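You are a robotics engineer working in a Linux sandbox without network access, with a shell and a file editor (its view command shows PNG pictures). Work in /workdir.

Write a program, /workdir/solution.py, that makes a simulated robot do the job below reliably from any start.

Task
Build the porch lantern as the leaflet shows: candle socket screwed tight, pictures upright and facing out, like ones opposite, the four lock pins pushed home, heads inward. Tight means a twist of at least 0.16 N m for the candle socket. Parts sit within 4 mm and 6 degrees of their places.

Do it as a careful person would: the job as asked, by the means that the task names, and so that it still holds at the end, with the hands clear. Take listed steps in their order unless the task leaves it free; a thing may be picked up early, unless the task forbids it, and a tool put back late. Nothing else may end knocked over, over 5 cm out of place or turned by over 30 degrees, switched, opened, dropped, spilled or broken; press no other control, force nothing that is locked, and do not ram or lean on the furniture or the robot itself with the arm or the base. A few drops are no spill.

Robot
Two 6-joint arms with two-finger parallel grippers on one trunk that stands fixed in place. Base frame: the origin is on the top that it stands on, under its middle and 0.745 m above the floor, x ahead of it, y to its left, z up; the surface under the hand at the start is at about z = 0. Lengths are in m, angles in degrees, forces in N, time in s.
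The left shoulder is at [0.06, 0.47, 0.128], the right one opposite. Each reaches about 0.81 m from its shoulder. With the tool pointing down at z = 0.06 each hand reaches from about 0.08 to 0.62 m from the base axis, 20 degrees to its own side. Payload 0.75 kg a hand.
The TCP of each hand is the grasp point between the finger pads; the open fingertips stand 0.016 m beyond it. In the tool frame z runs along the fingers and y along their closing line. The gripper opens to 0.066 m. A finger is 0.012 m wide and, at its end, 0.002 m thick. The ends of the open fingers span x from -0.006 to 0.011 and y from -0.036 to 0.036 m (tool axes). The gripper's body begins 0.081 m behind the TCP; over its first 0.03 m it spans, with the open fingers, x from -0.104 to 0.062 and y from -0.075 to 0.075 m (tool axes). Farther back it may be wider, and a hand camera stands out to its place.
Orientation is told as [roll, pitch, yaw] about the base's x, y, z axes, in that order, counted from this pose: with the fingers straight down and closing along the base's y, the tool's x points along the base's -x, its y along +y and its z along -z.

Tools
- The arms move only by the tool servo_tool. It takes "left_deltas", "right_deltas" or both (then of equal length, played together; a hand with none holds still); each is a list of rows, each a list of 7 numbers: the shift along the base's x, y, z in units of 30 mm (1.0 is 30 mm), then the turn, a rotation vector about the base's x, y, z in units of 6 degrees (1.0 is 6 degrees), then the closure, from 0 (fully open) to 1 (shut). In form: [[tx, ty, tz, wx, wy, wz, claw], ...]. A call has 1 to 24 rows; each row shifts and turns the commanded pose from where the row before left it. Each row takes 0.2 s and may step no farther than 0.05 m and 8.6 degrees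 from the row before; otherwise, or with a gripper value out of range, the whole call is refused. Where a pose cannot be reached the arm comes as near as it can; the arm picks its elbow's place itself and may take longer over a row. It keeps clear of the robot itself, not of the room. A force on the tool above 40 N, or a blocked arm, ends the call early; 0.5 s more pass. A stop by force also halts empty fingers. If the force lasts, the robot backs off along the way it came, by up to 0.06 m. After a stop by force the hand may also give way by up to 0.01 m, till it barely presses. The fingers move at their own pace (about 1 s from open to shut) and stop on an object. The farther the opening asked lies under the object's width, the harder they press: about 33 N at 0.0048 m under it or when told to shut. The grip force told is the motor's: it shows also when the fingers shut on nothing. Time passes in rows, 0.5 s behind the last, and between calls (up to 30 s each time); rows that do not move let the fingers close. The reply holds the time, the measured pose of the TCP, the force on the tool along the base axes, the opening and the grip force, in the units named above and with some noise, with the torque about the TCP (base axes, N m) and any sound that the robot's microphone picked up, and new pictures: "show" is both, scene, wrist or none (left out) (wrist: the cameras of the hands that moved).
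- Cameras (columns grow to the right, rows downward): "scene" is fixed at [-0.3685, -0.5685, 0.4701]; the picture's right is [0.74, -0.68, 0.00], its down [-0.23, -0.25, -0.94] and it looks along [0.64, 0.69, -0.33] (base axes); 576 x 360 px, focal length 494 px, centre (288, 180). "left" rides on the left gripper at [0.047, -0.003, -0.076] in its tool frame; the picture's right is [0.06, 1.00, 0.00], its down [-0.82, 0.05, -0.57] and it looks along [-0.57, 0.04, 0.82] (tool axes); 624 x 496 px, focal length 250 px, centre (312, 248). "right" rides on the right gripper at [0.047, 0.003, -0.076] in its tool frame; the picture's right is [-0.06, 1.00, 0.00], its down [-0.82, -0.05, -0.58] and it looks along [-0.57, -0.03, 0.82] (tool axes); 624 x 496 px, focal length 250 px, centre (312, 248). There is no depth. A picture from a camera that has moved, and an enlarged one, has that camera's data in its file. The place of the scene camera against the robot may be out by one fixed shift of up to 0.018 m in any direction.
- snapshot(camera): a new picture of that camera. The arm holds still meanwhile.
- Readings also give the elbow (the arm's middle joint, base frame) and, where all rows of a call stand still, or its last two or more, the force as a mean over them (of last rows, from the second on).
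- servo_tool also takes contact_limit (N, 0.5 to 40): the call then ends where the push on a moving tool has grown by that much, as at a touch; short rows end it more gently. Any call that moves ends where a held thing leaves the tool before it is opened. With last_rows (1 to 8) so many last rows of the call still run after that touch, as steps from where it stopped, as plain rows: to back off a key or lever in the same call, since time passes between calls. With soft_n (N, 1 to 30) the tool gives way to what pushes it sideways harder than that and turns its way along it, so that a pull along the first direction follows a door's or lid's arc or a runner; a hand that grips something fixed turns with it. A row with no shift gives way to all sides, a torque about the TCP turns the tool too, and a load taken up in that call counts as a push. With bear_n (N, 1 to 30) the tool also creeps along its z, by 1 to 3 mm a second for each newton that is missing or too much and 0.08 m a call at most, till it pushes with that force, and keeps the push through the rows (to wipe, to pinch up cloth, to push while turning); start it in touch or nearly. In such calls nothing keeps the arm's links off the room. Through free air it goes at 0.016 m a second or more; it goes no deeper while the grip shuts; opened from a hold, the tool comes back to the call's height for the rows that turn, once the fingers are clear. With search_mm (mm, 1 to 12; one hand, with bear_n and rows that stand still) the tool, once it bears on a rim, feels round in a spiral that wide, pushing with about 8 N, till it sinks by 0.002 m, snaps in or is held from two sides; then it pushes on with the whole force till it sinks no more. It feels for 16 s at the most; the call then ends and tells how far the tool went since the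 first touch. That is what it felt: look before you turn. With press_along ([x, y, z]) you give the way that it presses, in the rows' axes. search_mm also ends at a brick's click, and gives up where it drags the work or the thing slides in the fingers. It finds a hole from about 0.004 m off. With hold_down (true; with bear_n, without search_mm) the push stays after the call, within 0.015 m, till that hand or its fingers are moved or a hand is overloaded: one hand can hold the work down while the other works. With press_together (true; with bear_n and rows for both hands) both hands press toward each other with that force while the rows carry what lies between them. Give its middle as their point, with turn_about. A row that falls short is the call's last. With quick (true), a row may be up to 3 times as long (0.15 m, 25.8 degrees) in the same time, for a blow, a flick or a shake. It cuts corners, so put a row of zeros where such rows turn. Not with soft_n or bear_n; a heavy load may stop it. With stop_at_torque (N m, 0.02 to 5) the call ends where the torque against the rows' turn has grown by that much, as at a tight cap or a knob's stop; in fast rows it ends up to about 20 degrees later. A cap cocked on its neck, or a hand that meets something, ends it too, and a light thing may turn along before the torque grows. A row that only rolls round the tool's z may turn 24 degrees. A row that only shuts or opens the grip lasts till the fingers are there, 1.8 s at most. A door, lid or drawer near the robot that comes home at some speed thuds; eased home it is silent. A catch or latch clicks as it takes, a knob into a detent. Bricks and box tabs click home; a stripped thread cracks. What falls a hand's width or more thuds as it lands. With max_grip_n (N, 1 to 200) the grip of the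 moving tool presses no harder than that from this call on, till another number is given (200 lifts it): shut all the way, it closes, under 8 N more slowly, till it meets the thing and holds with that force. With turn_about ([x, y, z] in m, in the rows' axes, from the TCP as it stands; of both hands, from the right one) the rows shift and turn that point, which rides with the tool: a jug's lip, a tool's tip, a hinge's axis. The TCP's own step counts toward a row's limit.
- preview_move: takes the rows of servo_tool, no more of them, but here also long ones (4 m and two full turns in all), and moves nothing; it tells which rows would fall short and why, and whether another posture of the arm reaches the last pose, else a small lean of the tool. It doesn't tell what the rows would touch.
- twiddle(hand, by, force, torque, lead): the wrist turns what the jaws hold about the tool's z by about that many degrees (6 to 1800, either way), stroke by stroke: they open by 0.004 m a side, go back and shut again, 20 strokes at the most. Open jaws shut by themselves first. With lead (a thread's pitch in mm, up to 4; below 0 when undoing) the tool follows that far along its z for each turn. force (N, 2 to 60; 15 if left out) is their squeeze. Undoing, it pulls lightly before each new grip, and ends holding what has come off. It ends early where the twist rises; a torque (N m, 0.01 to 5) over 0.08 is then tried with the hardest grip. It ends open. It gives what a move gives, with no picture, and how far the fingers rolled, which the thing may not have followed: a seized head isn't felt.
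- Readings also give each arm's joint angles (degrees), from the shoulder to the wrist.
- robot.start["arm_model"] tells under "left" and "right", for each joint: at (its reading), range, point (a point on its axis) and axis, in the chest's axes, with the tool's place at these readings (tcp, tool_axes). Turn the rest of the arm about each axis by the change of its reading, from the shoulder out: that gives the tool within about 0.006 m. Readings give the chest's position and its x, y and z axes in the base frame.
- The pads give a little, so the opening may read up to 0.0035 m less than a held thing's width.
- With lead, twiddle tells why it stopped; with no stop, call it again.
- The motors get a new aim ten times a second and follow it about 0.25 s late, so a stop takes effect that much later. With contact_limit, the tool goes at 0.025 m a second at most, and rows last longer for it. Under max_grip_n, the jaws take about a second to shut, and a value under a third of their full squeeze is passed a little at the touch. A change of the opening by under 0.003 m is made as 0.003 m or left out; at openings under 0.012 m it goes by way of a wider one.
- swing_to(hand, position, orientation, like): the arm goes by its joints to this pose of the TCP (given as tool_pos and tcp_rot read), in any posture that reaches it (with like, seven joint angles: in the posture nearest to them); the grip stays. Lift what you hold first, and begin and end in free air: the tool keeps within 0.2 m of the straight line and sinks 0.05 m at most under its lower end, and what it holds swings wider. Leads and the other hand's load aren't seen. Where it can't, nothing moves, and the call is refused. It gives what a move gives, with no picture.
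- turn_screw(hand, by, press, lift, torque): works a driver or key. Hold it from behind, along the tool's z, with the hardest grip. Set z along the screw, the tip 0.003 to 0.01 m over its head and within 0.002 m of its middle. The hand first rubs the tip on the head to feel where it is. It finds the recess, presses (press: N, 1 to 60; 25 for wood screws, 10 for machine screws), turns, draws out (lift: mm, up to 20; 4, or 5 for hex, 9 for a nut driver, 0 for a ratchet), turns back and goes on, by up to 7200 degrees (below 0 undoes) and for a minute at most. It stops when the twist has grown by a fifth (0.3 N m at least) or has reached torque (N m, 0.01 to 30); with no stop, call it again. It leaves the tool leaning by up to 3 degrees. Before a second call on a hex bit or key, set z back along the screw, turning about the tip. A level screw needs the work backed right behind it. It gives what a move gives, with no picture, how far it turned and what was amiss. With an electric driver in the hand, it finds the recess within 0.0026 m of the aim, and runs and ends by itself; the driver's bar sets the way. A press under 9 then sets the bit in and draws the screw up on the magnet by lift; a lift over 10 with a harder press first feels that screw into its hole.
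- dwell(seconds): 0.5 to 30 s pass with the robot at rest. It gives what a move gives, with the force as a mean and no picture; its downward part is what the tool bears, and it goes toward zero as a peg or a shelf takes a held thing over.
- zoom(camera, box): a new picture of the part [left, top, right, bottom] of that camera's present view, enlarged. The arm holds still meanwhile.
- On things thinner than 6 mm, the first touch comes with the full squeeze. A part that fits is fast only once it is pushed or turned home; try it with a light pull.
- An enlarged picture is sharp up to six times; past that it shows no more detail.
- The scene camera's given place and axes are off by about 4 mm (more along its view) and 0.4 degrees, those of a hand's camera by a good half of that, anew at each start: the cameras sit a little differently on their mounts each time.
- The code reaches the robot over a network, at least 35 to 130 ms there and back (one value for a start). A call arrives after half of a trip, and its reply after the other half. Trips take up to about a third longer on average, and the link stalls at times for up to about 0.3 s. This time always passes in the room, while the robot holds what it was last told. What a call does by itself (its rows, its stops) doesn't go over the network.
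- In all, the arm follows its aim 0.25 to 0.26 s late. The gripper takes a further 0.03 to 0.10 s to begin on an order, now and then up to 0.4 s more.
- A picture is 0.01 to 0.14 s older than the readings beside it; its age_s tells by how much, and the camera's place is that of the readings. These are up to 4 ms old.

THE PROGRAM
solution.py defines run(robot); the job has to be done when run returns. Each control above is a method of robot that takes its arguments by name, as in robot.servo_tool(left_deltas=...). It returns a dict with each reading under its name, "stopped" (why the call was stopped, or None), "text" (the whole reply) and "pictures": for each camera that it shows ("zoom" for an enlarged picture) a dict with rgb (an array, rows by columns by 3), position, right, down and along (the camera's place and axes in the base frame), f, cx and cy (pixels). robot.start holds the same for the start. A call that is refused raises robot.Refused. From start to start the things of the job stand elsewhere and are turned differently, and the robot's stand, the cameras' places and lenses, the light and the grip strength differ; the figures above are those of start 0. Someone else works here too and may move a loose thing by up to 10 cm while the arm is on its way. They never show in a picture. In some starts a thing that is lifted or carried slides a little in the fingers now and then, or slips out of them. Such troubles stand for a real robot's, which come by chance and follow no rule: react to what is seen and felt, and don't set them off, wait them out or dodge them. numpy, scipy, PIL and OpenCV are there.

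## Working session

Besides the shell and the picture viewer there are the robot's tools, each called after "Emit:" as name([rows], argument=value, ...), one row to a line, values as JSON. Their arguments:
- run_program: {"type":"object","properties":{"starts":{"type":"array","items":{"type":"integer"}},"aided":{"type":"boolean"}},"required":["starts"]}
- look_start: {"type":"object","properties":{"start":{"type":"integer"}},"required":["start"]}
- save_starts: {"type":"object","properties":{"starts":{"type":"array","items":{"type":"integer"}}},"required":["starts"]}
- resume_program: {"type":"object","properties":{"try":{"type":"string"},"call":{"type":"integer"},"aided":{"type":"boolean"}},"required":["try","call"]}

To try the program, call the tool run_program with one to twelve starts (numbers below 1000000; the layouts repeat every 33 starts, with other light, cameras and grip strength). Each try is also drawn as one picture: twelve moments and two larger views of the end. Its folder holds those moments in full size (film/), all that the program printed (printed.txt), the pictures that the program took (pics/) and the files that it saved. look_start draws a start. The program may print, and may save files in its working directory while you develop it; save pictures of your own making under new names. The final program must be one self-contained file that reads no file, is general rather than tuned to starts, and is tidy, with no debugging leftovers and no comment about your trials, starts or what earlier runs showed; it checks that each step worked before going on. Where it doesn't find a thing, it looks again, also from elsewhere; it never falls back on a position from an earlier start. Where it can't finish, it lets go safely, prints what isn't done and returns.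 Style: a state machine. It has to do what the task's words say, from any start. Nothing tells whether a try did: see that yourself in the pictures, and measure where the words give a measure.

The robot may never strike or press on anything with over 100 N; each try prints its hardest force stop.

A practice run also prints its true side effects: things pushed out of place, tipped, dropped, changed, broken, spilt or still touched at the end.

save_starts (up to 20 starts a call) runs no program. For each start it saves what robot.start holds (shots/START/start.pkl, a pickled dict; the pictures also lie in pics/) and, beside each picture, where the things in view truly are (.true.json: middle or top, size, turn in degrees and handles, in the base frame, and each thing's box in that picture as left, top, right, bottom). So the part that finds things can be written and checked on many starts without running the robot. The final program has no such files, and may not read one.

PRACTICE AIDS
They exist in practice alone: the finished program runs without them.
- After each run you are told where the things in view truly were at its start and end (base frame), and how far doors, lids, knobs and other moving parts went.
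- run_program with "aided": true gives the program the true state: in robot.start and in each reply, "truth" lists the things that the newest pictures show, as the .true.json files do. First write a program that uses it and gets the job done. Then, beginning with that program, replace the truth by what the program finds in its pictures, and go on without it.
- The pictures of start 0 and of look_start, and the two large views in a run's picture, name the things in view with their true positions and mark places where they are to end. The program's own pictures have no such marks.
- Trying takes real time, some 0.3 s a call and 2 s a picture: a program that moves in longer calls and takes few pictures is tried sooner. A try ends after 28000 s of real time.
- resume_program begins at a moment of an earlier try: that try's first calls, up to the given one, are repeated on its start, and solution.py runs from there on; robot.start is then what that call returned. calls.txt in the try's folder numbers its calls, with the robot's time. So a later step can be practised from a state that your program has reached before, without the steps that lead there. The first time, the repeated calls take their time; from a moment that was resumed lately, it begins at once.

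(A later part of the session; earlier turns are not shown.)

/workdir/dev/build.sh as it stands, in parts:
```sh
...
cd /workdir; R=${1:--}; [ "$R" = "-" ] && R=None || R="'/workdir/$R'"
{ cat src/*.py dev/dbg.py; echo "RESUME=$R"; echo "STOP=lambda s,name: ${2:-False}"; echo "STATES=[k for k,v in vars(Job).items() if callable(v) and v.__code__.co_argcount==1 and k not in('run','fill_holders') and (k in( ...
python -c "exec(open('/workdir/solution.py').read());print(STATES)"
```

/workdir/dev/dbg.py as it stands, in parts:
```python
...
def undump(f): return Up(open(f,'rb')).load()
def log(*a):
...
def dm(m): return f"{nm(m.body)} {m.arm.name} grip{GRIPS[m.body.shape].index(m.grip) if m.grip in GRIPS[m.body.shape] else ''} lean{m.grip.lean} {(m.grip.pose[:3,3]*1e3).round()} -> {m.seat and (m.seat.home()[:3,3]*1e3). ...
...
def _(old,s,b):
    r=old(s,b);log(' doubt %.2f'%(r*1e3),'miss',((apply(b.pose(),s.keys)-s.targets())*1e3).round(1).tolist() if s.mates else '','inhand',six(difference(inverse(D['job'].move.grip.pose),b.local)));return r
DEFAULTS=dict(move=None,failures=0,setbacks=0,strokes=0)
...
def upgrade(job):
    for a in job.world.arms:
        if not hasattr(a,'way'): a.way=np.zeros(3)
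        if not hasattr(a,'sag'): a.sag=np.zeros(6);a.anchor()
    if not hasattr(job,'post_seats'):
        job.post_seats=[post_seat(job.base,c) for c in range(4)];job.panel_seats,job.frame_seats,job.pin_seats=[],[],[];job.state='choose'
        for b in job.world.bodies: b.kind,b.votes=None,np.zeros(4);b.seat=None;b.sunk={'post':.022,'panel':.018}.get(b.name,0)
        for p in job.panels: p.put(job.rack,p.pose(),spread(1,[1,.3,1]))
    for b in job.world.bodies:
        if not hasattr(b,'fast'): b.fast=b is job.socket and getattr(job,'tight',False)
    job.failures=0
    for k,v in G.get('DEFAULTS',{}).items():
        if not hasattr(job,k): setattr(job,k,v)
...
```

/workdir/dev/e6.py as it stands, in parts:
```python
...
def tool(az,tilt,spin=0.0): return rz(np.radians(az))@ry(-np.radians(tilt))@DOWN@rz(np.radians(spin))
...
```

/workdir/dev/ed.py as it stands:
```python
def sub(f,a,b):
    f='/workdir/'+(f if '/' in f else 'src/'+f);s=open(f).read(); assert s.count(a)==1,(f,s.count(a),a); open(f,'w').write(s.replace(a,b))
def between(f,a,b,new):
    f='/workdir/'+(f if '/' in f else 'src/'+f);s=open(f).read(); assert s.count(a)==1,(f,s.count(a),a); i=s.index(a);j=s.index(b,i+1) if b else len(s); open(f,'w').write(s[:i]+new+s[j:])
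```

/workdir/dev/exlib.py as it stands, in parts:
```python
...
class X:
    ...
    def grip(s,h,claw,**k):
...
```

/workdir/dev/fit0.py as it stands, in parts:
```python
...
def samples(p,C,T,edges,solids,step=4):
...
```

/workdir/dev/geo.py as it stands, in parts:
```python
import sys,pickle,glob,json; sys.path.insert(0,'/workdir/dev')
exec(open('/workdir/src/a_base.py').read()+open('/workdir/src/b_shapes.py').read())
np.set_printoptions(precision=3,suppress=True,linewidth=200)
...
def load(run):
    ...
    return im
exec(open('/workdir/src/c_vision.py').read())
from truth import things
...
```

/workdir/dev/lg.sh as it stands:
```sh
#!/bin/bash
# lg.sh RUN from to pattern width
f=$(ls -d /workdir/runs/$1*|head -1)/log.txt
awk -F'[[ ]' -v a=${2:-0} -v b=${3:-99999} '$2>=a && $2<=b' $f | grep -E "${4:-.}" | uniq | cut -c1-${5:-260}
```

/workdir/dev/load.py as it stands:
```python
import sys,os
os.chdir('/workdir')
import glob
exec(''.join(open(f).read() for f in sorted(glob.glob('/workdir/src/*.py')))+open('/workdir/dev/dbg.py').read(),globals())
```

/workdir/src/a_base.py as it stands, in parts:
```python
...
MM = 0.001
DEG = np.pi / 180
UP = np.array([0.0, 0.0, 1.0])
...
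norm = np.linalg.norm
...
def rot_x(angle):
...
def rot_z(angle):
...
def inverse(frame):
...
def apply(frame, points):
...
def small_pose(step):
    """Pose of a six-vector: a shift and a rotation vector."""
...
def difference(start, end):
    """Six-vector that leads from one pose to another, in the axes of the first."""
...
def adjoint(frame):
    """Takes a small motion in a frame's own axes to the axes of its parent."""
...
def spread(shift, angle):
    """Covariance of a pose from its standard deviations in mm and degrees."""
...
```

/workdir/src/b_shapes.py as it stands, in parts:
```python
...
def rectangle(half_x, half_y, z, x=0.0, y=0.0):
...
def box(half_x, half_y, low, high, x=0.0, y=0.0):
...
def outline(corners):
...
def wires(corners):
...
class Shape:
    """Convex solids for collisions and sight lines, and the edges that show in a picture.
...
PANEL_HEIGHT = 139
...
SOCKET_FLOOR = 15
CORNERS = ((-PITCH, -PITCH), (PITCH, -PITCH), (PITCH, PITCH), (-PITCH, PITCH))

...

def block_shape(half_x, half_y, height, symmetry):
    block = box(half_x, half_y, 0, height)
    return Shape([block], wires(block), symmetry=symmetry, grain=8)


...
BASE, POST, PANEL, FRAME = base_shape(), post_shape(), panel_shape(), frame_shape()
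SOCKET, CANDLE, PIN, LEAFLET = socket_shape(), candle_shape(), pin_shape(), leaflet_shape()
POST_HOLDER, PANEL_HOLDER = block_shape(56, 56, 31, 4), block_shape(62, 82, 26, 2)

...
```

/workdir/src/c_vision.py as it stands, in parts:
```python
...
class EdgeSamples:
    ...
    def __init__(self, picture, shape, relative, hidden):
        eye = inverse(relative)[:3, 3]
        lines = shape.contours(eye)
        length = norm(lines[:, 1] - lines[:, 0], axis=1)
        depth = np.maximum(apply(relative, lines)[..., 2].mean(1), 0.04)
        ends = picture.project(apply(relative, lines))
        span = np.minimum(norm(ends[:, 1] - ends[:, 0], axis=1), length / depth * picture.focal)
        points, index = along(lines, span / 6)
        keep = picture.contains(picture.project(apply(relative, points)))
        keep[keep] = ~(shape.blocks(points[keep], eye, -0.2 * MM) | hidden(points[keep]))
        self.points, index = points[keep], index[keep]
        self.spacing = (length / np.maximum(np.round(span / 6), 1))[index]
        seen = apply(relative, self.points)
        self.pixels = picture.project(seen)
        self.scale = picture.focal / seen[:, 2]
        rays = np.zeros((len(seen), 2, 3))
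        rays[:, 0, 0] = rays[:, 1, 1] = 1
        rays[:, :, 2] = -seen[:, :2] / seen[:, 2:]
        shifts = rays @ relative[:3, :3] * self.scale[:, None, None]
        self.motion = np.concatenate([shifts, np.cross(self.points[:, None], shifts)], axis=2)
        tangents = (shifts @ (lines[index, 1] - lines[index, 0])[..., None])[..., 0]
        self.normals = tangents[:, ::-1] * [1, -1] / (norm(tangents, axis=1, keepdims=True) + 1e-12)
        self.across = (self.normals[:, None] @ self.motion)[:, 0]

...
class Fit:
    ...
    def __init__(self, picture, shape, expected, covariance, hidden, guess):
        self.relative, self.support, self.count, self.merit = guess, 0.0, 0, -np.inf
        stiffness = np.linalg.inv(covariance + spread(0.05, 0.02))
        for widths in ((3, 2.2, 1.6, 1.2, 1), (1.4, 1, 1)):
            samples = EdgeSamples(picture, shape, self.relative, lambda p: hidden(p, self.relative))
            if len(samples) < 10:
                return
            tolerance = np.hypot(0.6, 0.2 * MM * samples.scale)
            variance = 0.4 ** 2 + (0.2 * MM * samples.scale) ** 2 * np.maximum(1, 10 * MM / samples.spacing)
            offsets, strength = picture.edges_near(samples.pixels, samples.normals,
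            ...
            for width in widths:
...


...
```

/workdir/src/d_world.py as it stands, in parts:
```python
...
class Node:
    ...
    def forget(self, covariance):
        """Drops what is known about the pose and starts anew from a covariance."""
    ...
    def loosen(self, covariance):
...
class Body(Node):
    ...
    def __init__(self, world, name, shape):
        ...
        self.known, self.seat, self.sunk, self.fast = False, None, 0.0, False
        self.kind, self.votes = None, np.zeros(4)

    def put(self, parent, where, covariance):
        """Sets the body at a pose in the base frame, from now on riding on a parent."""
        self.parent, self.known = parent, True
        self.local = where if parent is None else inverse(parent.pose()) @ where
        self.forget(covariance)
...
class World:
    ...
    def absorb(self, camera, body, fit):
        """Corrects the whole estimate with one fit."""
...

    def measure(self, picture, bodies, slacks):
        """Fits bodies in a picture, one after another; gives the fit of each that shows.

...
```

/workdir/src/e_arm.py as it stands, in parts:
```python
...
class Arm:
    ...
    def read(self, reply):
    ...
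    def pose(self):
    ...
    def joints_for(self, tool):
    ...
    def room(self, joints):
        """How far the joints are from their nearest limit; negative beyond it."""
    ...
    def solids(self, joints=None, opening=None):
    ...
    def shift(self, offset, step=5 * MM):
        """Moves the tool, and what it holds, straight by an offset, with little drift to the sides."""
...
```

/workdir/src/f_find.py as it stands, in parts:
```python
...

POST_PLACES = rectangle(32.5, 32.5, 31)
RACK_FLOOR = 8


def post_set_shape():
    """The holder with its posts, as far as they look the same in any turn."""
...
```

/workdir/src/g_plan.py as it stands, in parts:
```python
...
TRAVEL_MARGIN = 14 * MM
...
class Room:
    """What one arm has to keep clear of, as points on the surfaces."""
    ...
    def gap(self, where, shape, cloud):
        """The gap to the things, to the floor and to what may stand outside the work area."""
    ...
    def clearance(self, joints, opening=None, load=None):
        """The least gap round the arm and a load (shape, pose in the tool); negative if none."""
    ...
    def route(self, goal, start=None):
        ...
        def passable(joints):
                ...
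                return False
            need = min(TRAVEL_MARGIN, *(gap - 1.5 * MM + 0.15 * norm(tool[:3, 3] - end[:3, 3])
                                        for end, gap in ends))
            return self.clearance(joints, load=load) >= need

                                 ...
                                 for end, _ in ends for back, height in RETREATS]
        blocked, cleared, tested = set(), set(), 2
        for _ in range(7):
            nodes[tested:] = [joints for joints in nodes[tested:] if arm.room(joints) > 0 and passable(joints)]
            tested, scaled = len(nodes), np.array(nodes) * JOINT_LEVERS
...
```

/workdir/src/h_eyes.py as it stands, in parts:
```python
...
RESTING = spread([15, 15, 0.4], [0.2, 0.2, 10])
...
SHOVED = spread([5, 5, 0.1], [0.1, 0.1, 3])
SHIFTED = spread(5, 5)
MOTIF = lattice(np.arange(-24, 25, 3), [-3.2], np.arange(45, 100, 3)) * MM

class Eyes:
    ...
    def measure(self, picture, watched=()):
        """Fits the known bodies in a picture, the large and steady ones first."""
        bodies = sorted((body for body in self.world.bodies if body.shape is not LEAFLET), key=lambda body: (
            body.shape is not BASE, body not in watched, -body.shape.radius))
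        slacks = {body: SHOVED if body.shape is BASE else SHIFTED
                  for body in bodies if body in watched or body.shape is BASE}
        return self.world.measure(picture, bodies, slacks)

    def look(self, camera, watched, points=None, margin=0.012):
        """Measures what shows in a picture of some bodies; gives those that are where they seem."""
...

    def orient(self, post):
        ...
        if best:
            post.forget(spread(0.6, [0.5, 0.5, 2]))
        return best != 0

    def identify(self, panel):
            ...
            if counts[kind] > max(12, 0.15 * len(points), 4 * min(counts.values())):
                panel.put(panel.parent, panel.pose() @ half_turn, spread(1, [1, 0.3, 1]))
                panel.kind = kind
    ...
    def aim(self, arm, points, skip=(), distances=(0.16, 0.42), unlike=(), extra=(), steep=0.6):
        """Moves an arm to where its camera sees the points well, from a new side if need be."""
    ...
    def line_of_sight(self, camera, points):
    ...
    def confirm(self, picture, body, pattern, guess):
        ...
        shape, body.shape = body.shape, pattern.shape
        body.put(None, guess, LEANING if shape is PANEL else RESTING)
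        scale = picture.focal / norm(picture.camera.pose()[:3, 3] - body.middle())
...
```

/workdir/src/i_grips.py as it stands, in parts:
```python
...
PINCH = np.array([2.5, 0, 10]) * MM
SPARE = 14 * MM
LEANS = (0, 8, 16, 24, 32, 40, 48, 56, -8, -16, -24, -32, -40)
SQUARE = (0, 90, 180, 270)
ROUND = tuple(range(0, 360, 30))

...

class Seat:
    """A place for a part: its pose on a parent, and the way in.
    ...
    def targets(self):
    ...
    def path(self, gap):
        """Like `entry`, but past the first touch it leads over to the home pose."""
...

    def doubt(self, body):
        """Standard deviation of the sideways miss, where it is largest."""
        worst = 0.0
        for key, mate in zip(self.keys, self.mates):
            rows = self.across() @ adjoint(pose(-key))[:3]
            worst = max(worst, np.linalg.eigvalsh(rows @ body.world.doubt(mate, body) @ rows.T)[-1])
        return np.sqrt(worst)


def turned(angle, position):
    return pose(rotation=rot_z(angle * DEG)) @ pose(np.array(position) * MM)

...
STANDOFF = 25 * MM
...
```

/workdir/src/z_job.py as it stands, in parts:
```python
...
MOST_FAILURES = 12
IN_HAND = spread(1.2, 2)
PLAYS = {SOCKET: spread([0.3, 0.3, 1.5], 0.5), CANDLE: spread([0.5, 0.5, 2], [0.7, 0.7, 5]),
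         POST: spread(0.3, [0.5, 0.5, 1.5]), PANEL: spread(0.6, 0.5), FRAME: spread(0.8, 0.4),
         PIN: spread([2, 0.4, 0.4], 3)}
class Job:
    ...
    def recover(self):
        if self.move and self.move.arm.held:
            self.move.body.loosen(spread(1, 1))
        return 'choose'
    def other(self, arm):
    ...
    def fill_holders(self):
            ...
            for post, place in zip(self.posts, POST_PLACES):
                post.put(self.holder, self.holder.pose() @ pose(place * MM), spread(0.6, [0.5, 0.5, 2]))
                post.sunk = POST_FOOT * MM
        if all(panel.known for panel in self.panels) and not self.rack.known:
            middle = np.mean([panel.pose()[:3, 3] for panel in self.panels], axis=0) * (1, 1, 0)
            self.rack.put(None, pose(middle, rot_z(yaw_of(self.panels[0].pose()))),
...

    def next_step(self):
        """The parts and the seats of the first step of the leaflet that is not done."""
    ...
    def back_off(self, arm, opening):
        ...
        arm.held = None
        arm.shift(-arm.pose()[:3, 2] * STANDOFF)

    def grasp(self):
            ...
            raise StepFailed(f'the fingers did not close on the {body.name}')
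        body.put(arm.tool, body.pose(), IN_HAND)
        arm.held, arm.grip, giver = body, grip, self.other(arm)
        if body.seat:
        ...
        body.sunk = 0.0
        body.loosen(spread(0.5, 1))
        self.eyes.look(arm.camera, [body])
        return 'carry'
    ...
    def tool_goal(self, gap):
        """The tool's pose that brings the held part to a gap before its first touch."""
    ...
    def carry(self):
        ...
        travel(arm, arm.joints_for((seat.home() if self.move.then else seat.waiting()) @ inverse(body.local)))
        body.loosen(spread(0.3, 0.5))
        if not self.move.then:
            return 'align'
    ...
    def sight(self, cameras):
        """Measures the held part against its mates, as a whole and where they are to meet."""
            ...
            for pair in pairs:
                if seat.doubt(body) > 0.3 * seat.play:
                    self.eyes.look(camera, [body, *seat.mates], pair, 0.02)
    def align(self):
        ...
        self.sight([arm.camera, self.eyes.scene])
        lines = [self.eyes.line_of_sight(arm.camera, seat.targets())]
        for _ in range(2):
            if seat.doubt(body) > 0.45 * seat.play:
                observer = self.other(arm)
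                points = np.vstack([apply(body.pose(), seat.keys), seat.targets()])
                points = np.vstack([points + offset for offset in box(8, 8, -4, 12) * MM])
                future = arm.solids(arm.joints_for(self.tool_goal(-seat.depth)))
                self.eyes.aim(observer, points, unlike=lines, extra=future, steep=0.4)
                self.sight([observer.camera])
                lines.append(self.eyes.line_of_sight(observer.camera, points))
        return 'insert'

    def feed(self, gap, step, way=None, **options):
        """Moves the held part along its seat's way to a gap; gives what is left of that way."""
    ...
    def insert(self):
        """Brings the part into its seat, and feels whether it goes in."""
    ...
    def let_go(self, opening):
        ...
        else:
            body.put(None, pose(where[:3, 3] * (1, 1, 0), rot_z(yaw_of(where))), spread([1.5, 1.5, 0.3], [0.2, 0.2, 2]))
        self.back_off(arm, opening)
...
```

```bash
cd /workdir && dev/lg.sh 032 0 9999 "adv|doubt|FAILED|PLAN|grip|SEATED" 420;  python - <<'E'
exec(open('/workdir/dev/load.py').read())
job,_,_=undump('runs/032_start1/end.pkl');m=job.move;a=m.arm;print(dm(m))
r=Room(a);print(a.joints/DEG,r.clearance(a.joints),a.room(a.joints)/DEG)
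for back in(.07,.025,0):
    q=a.joints_for(m.body.pose()@m.grip.pose@pose(-UP*back));print(q/DEG,r.clearance(q),a.room(q)/DEG)
for w,s in a.solids(): print(r.gap(w,s,r.cloud))
E
```

```text
[661 p114 0s] SEATED post1 [ 0.   0.   0.2 -0.   0.1 -0.4] base [318.6  95.6] 0.1
[661 p114 0s] PLAN 1.1 frame left grip0 lean0 [ 2.  0. 19.] -> [319.  96. 174.] short0 0s
[665 p114 919s]  grip l 38.0 -> 38.4 0.1 shift [ 0.1 -0.2  0.2]
[681 p116 941s]  adv l left -0.2 (lat|left|F) 0.5|26.0|3 1.2|22.6|4 1.8|17.7|2 1.6|13.0|2 1.1|9.5|2 0.2|6.0|2 1.2|4.1|3 2.0|1.4|4 0.9|-0.2|4 rot [ 0.  -0.1 -0. ] w 38.4
[682 p116 942s]  grip l 0.0 -> 23.5 21.3 shift [-0.4 -0.  -1.4]
[690 p117 949s]  adv l left 0.8 (lat|left|F) 1.4|15.9|2 3.9|15.0|4 3.4|12.9|5 0.0|8.8|6 0.8|6.8|7 0.2|1.5|8 0.3|0.8|8 rot [ 0.   0.5 -0.1] w 23.5
[696 p119 963s]  doubt 16.52 miss [[-1.9, -2.4, 10.5], [-1.0, -1.4, 11.3], [-0.9, -1.2, 11.9], [4.4, -2.3, 11.0]] inhand [0.2 0.3 1.5 0.  0.1 0.2]
[697 p120 963s]  doubt 15.93 miss [[-3.7, -2.3, 10.6], [-1.0, -1.5, 11.2], [-0.8, -1.3, 11.9], [6.4, -2.2, 11.4]] inhand [0.2 0.3 1.5 0.1 0.1 0.2]
[698 p121 963s]  doubt 15.93 miss [[-3.7, -2.3, 10.6], [-1.0, -1.5, 11.2], [-0.8, -1.3, 11.9], [6.4, -2.2, 11.4]] inhand [0.3 0.3 1.5 0.1 0.1 0.2]
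[699 p122 963s]  doubt 15.93 miss [[-3.7, -2.2, 10.6], [-1.0, -1.4, 11.2], [-0.8, -1.2, 11.9], [6.4, -2.1, 11.4]] inhand [0.3 0.3 1.5 0.1 0.1 0.2]
[701 p124 963s]  doubt 0.38 miss [[-0.7, -2.5, 10.5], [-1.0, -1.8, 11.7], [-0.9, -1.5, 12.2], [-0.9, -2.4, 10.8]] inhand [ 0.2  0.3  1.6 -0.   0.   0.1]
[702 p125 963s]  doubt 0.35 miss [[-0.7, -2.5, 10.6], [-1.0, -1.9, 11.8], [-0.8, -1.5, 12.2], [-0.9, -2.5, 10.8]] inhand [ 0.2  0.3  1.6 -0.1  0.   0.1]
[703 p126 963s]  doubt 0.34 miss [[-0.7, -2.6, 10.6], [-1.0, -1.9, 11.9], [-0.8, -1.6, 12.3], [-0.9, -2.5, 10.9]] inhand [ 0.2  0.3  1.6 -0.1  0.   0.1]
[704 p127 963s]  doubt 0.34 miss [[-0.7, -2.6, 10.7], [-0.9, -1.9, 11.9], [-0.8, -1.5, 12.3], [-0.9, -2.5, 10.9]] inhand [ 0.2  0.3  1.6 -0.1  0.   0.1]
[705 p128 963s]  doubt 0.33 miss [[-0.8, -2.7, 10.7], [-0.9, -1.9, 12.0], [-0.8, -1.5, 12.3], [-0.9, -2.5, 10.9]] inhand [ 0.2  0.3  1.6 -0.1  0.   0.1]
[706 p128 967s]  adv l left 0.5 (lat|left|F) 2.8|0.5|4 rot [ 0.5  0.2 -0.2] w 23.5
[707 p129 967s]  doubt 0.33 miss [[-1.0, -2.2, 9.5], [-1.1, -1.5, 10.7], [-1.0, -1.0, 11.1], [-1.1, -2.1, 9.7]] inhand [ 0.2  0.3  1.6 -0.1  0.   0.1]
[708 p130 967s]  doubt 0.32 miss [[-1.0, -2.2, 9.5], [-1.1, -1.4, 10.7], [-1.0, -0.9, 11.1], [-1.1, -2.1, 9.7]] inhand [ 0.2  0.3  1.6 -0.1  0.   0.1]
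[709 p131 967s]  doubt 0.32 miss [[-1.0, -2.2, 9.6], [-1.1, -1.4, 10.8], [-1.0, -0.9, 11.2], [-1.1, -2.1, 9.8]] inhand [ 0.2  0.3  1.6 -0.1  0.   0.1]
[710 p132 967s]  doubt 0.32 miss [[-1.0, -2.2, 9.6], [-1.1, -1.4, 10.8], [-1.0, -1.0, 11.2], [-1.1, -2.1, 9.8]] inhand [ 0.2  0.3  1.6 -0.1  0.   0.1]
[722 p133 980s]  adv l left -1.7 (lat|left|F) 1.5|14.9|3 1.1|13.4|5 0.6|12.7|5 0.6|11.7|4 0.8|9.2|3 0.8|6.7|3 0.8|5.3|3 0.5|3.2|4 0.6|2.1|4 0.4|1.0|4 0.6|-1.7|3 rot [-0.1  0.2  0. ] w 23.5
[722 p133 980s]  doubt 0.36 miss [[-0.0, 0.1, -9.0], [-0.4, 0.8, -9.0], [-0.3, 1.0, -8.4], [-0.1, -0.2, -8.6]] inhand [ 0.2  0.3  1.6 -0.1  0.   0.1]
[729 p133 987s]  adv l left 4.6 (lat|left|F) 1.4|21.3|3 1.5|16.2|2 1.8|11.8|3 1.7|7.5|3 2.2|4.9|6 1.9|4.7|7 1.8|4.6|11 rot [-1.6 -0.9 -0.2] w 23.5
[731 p133 989s]  grip l 32.0 -> 32.5 0.0 shift [0.6 0.5 0.3]
[736 p133 994s]  adv l left 0.4 (lat|left|F) 0.3|21.4|5 0.8|15.0|4 0.8|9.5|5 0.3|5.1|5 0.4|0.4|5 rot [-0.  -0.1  0.2] w 32.5
[738 p135 994s] SEATED frame [ 0.7  0.2  0.3  0.   0.  -0.2] base [318.6  95.4] 0.1
[738 p135 994s] PLAN 1.5 pin1 left grip13 lean0 [-10.   0.  20.] -> [373. 155. 186.] short8 1s
[739 p135 997s]  grip l 26.0 -> 26.6 0.0 shift [-0.8  0.3  2.2]
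[740 p135 998s] FAILED approach no free way for the left arm
[740 p135 998s] PLAN 1.6 pin1 left grip13 lean0 [-10.   0.  20.] -> [373. 155. 186.] short8 1s
[741 p135 1001s]  grip l 26.0 -> 26.6 0.1 shift [-0.  -0.   0.6]
[742 p135 1002s] FAILED approach no free way for the left arm
[742 p135 1002s] PLAN 1.8 pin1 left grip13 lean0 [-10.   0.  20.] -> [373. 155. 186.] short8 1s
[743 p135 1005s]  grip l 26.0 -> 26.6 0.0 shift [-0.  -0.   0.6]
[744 p135 1005s] FAILED approach no free way for the left arm
[744 p135 1005s] PLAN 1.8 pin3 left grip1 lean8 [-6.  0. 21.] -> [373. 155. 186.] short8 1s
[745 p135 1009s]  grip l 26.0 -> 26.6 0.0 shift [ 0.1 -0.   0.9]
[746 p135 1010s] FAILED approach no free way for the left arm
pin3 left grip1 lean8 [-6.  0. 21.] -> [373. 155. 186.] short8
[ -53.78   16.65   67.66   -2.62   93.84 -145.57] 0.009740638887765963 22.430963163048332
[ -27.59   -4.28  122.91    6.02   64.49 -113.18] 0.025 29.089039429346194
[ -26.47    0.35  127.53    6.92   55.2  -113.73] 0.012554582566821768 24.46684110549959
[ -25.84    3.55  129.56    7.63   49.97 -114.23] 0.00330872036090403 22.441225507350516
0.011109891007269234
0.009740638887765963
0.035
0.035
-0.03145335625041048
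```

```bash
cd /workdir && python - <<'E'
import sys;sys.path.insert(0,'/workdir/dev')
from ed import *
sub('g_plan.py','''            need = min(TRAVEL_MARGIN, *(gap - 1.5 * MM + 0.15 * norm(tool[:3, 3] - end[:3, 3])
                                        for end, gap in ends))
''','''            need = min(margin, *(gap - 1.5 * MM + 0.2 * max(norm(tool[:3, 3] - end[:3, 3]) - 0.03, 0)
                                 for end, gap in ends))
''')
sub('g_plan.py','''        blocked, cleared, tested = set(), set(), 2
        for _ in range(7):
''','''        blocked, cleared, tested = set(), set(), 2
        for margin in np.linspace(TRAVEL_MARGIN, 0.6 * TRAVEL_MARGIN, 7):
''')
sub('c_vision.py','''        self.spacing = (length / np.maximum(np.round(span / 6), 1))[index]
''','''        self.repeats = np.maximum(np.round(span / 6) * np.clip(10 * MM / length, 1 / 3, None), 1)[index]
''')
sub('c_vision.py','''np.maximum(1, 10 * MM / samples.spacing)''','samples.repeats')
sub('b_shapes.py','''def block_shape(half_x, half_y, height, symmetry):
    block = box(half_x, half_y, 0, height)
    return Shape([block], wires(block), symmetry=symmetry, grain=8)
''','''def holder_shape(half_x, half_y, height, symmetry, holes):
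    block = box(half_x, half_y, 0, height)
    return Shape([block], wires(block) + [edge for hole in holes for edge in outline(hole)],
                 symmetry=symmetry, grain=8)
''')
sub('b_shapes.py','''POST_HOLDER, PANEL_HOLDER = block_shape(56, 56, 31, 4), block_shape(62, 82, 26, 2)''','''POST_HOLDER = holder_shape(56, 56, 31, 4, [rectangle(6.6, 6.6, 31, x, y) for x, y, _ in POST_PLACES])
PANEL_HOLDER = holder_shape(62, 82, 26, 2, [rectangle(54, 3.1, 26, y=y) for y in RACK_SLOTS])''')
sub('b_shapes.py','''CORNERS = (''','''POST_PLACES = rectangle(32.5, 32.5, 31)
RACK_SLOTS = (-66, -22, 22, 66)
RACK_FLOOR = 8
CORNERS = (''')
sub('f_find.py','''POST_PLACES = rectangle(32.5, 32.5, 31)
RACK_FLOOR = 8


''','')
# slack per body
sub('d_world.py','''        self.kind, self.votes = None, np.zeros(4)

    def put(self, parent, where, covariance):
        """Sets the body at a pose in the base frame, from now on riding on a parent."""
        self.parent, self.known = parent, True
''','''        self.kind, self.votes, self.slack = None, np.zeros(4), None

    def put(self, parent, where, covariance, slack=None):
        """Sets the body at a pose in the base frame, from now on riding on a parent.

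        The slack is the covariance of the shifts that it may make there unnoticed.
        """
        self.parent, self.known, self.slack = parent, True, covariance if slack is None else slack
''')
between('d_world.py','    def measure(self',None,'''    def measure(self, picture, bodies, watched):
        """Fits bodies in a picture, one after another; gives the fit of each that shows.

        A watched body that fits badly is sought within its slack.
        """
        fits = {}
        for body in bodies:
            fit = self.fit(picture, body) if body.known else None
            if fit and body in watched and (fit.support < 0.75 or fit.surprise > 4):
                wide = self.fit(picture, body, slack=body.slack)
                if wide and wide.good and wide.count > 25 and wide.merit > max(fit.merit + 0.1, 0.55):
                    body.loosen(body.slack)
                    fit = wide
            if fit:
                fits[body] = fit
                if fit.good:
                    self.absorb(picture.camera, body, fit)
        return fits


''')
between('h_eyes.py','        bodies = sorted((body for body in self.world.bodies if body.shape is not LEAFLET)','    def look(','''        bodies = sorted((body for body in self.world.bodies if body.shape is not LEAFLET), key=lambda body: (
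            body.shape is not BASE, body not in watched, -body.shape.radius))
        return self.world.measure(picture, bodies, [*watched, *(body for body in bodies if body.parent is None)])

''')
sub('h_eyes.py','SHIFTED = spread(5, 5)\n','IN_RACK = spread([0.7, 0.3, 0.2], [2.5, 0.15, 0.3])\nIN_HOLDER = spread(0.5, [0.8, 0.8, 2.5])\n')
sub('h_eyes.py','post.forget(spread(0.6, [0.5, 0.5, 2]))','post.forget(IN_HOLDER)')
sub('h_eyes.py','panel.put(panel.parent, panel.pose() @ half_turn, spread(1, [1, 0.3, 1]))','panel.put(panel.parent, panel.pose() @ half_turn, IN_RACK / 4, IN_RACK)')
sub('h_eyes.py','LEANING if shape is PANEL else RESTING)','LEANING if shape is PANEL else RESTING, SHOVED)')
sub('z_job.py','pose(place * MM), spread(0.6, [0.5, 0.5, 2]))','pose(place * MM), IN_HOLDER)')
between('z_job.py','            middle = np.mean([panel.pose()','    def next_step','''            rails = np.array([apply(panel.pose(), UP * PANEL_HEIGHT * MM) for panel in self.panels])
            across = np.linalg.svd(rails[:, :2] - rails[:, :2].mean(0))[2][0]
            normals = np.array([panel.pose()[:2, 1] for panel in self.panels])
            normal = np.sign(normals @ across) @ normals * np.sign(across @ rails[0, :2])
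            where = pose(rails.mean(0) * (1, 1, 0), rot_z(np.arctan2(-normal[0], normal[1])))
            self.rack.put(None, where, spread([7, 5, 0.3], [0.1, 0.1, 2.5]), SHOVED)
            for panel, slot, rail in zip(self.panels, RACK_SLOTS, sorted(apply(inverse(where), rails)[:, 1] / MM)):
                lean = np.clip((slot - rail) / PANEL_HEIGHT, -3 * DEG, 3 * DEG)
                panel.put(self.rack, where @ pose(np.array([0, slot, RACK_FLOOR]) * MM, rot_x(lean)), IN_RACK)
                panel.sunk = 18 * MM

''')
sub('z_job.py','''        body.put(arm.tool, body.pose(), IN_HAND)
''','''        take_in_hand(body, arm, grip)
''')
sub('z_job.py','arm.held, arm.grip, giver = body, grip, self.other(arm)','giver = self.other(arm)')
sub('z_job.py','''        body.loosen(spread(0.5, 1))
''','''        body.loosen(body.slack / 16)
''')
sub('z_job.py','''        body.loosen(spread(0.3, 0.5))
''','''        body.loosen(body.slack / 36)
''')
sub('z_job.py','''self.move.body.loosen(spread(1, 1))''','''self.move.body.loosen(self.move.body.slack / 9)''')
sub('z_job.py','IN_HAND = spread(1.2, 2)\n','')
sub('z_job.py','spread([1.5, 1.5, 0.3], [0.2, 0.2, 2]))','spread([1.5, 1.5, 0.3], [0.2, 0.2, 2]), SHOVED)')
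sub('i_grips.py','''class Seat:''','''def take_in_hand(body, arm, grip):
    """Notes that the fingers hold a part; their pads centre and square it, but let it slide between them."""
    pads = grip.pose @ pose(PINCH)
    offset = difference(arm.pose() @ pose(PINCH), body.pose() @ pads) * (1, 0, 1, 0, 1, 0)
    axes = adjoint(pads)
    body.put(arm.tool, arm.pose() @ pose(PINCH) @ small_pose(offset) @ inverse(pads),
             *(axes @ covariance @ axes.T for covariance in (GRIPPED, SLIDING)))
    arm.held, arm.grip = body, grip


class Seat:''')
sub('i_grips.py','SPARE = 14 * MM\n','SPARE = 14 * MM\nGRIPPED = spread([1.5, 0.9, 1.5], [1, 1.5, 1])\nSLIDING = spread([4, 1.2, 4], [2, 5, 2])\n')
between('i_grips.py','    def doubt(self, body)','def turned','''    def doubt(self, body):
        """The standard deviation of the sideways miss where it is largest, as a vector along that miss."""
        worst = np.zeros(3)
        for key, mate in zip(self.keys, self.mates):
            rows = self.across() @ adjoint(pose(-key))[:3]
            values, axes = np.linalg.eigh(rows @ body.world.doubt(mate, body) @ rows.T)
            worst = max(worst, axes[:, -1] * np.sqrt(values[-1]), key=norm)
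        return body.pose()[:3, :3] @ worst


''')
sub('z_job.py','if seat.doubt(body) > 0.3 * seat.play:','if norm(seat.doubt(body)) > 0.4 * seat.play:')
between('z_job.py','        lines = [self.eyes.line_of_sight(arm.camera, seat.targets())]','    def feed(','''        for _ in range(2):
            doubt, observer = seat.doubt(body), self.other(arm)
            if norm(doubt) > 0.55 * seat.play:
                points = np.vstack([apply(body.pose(), seat.keys), seat.targets()])
                points = np.vstack([points + offset for offset in box(8, 8, -4, 12) * MM])
                future = arm.solids(arm.joints_for(self.tool_goal(self.move.short - seat.depth)))
                self.eyes.aim(observer, points, unlike=[doubt / norm(doubt)], extra=future, steep=0.4)
                self.sight([observer.camera])
        return 'insert'

''')
sub('dev/dbg.py',"log(' doubt %.2f'%(r*1e3),","log(' doubt %.2f'%(norm(r)*1e3),")
sub('dev/dbg.py','''        if not hasattr(b,'fast'):''','''        if not hasattr(b,'slack'): b.slack=SHOVED if b.parent is None else IN_RACK if b.parent is job.rack else IN_HOLDER if b.parent is job.holder else PLAYS.get(b.shape,IN_HOLDER)
        if not hasattr(b,'fast'):''')
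sub('dev/dbg.py','''    job.failures=0
''','''    job.failures=job.setbacks=0
    if 'PATCH' in G: PATCH(job)
''')
sub('z_job.py','''        arm.shift(-arm.pose()[:3, 2] * STANDOFF)
''','''        arm.shift(-arm.pose()[:3, 2] * STANDOFF, 6 * MM)
''')
E
dev/build.sh runs/032_start1/s0738_choose.pkl "s.failures>3"
```

```text
['recover', 'calibrate', 'survey', 'choose', 'study_posts', 'study_panels', 'approach', 'grasp', 'pinch', 'carry', 'align', 'insert', 'screw', 'regrip', 'release', 'verify']
```

Emit:
resume_program(try="032_start1", call=738)

```text
start 1: the program ran to its end; ended at 1553 s after 431 calls; force stops 0; side effects: none; picture: runs/033_start1/film.png
truly, at the start (base frame, m): lantern base middle [0.319, 0.095, 0.021], turned 90.0 degrees; battery candle middle [0.152, 0.033, 0.037], turned 161.0 degrees; grooved post middle [0.428, 0.342, 0.105], turned -122.0 degrees; lock pin middle [0.177, 0.243, 0.008], turned 1.0 degrees; grooved post middle [0.484, 0.308, 0.105], turned -32.0 degrees; lock pin middle [0.203, 0.315, 0.008], turned 103.0 degrees; grooved post middle [0.394, 0.286, 0.105], turned -122.0 degrees; lock pin middle [0.331, 0.375, 0.008], turned -100.0 degrees; grooved post middle [0.45, 0.252, 0.105], turned -32.0 degrees; lock pin middle [0.193, 0.42, 0.008], turned 95.0 degrees; maple panel middle [0.264, -0.223, 0.078], turned -60.0 degrees; pine panel middle [0.296, -0.205, 0.078], turned -60.0 degrees; maple panel middle [0.378, -0.157, 0.078], turned -60.0 degrees; pine panel middle [0.334, -0.182, 0.078], turned -60.0 degrees; lantern frame middle [0.512, 0.486, 0.022], turned -87.0 degrees; candle socket middle [0.514, 0.085, 0.015], turned -65.0 degrees
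truly, at the end (base frame, m): lantern base middle [0.32, 0.095, 0.021], turned 90.0 degrees; battery candle middle [0.32, 0.094, 0.087], turned -168.0 degrees; grooved post middle [0.38, 0.155, 0.108], turned -180.0 degrees; lock pin middle [0.379, 0.155, 0.194], turned -179.0 degrees; grooved post middle [0.38, 0.035, 0.108], turned 89.0 degrees; lock pin middle [0.26, 0.035, 0.194], turned 1.0 degrees; grooved post middle [0.26, 0.155, 0.108], turned -90.0 degrees; lock pin middle [0.26, 0.155, 0.194], turned -89.0 degrees; grooved post middle [0.26, 0.035, 0.108], turned 0.0 degrees; lock pin middle [0.38, 0.035, 0.194], turned 88.0 degrees; maple panel middle [0.264, -0.223, 0.078], turned -60.0 degrees; pine panel middle [0.296, -0.205, 0.078], turned -60.0 degrees; maple panel middle [0.378, -0.157, 0.078], turned -60.0 degrees; pine panel middle [0.334, -0.182, 0.078], turned -60.0 degrees; lantern frame middle [0.32, 0.095, 0.196], turned -90.0 degrees; candle socket middle [0.32, 0.095, 0.049], turned -28.0 degrees
[817 1110s] 2 0.0258 2.4
[818 1111s] 4 0.0258 3.0
[819 1112s] 6 0.0255 6.0
[820 1113s] 9 0.0255 7.7
[821 1115s] 12 0.0252 12.9
[822 1116s] 16 0.0252 12.6
[823 1117s] 22 0.0249 20.0
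[1169 1553s] END None real 991 cpu 34
```

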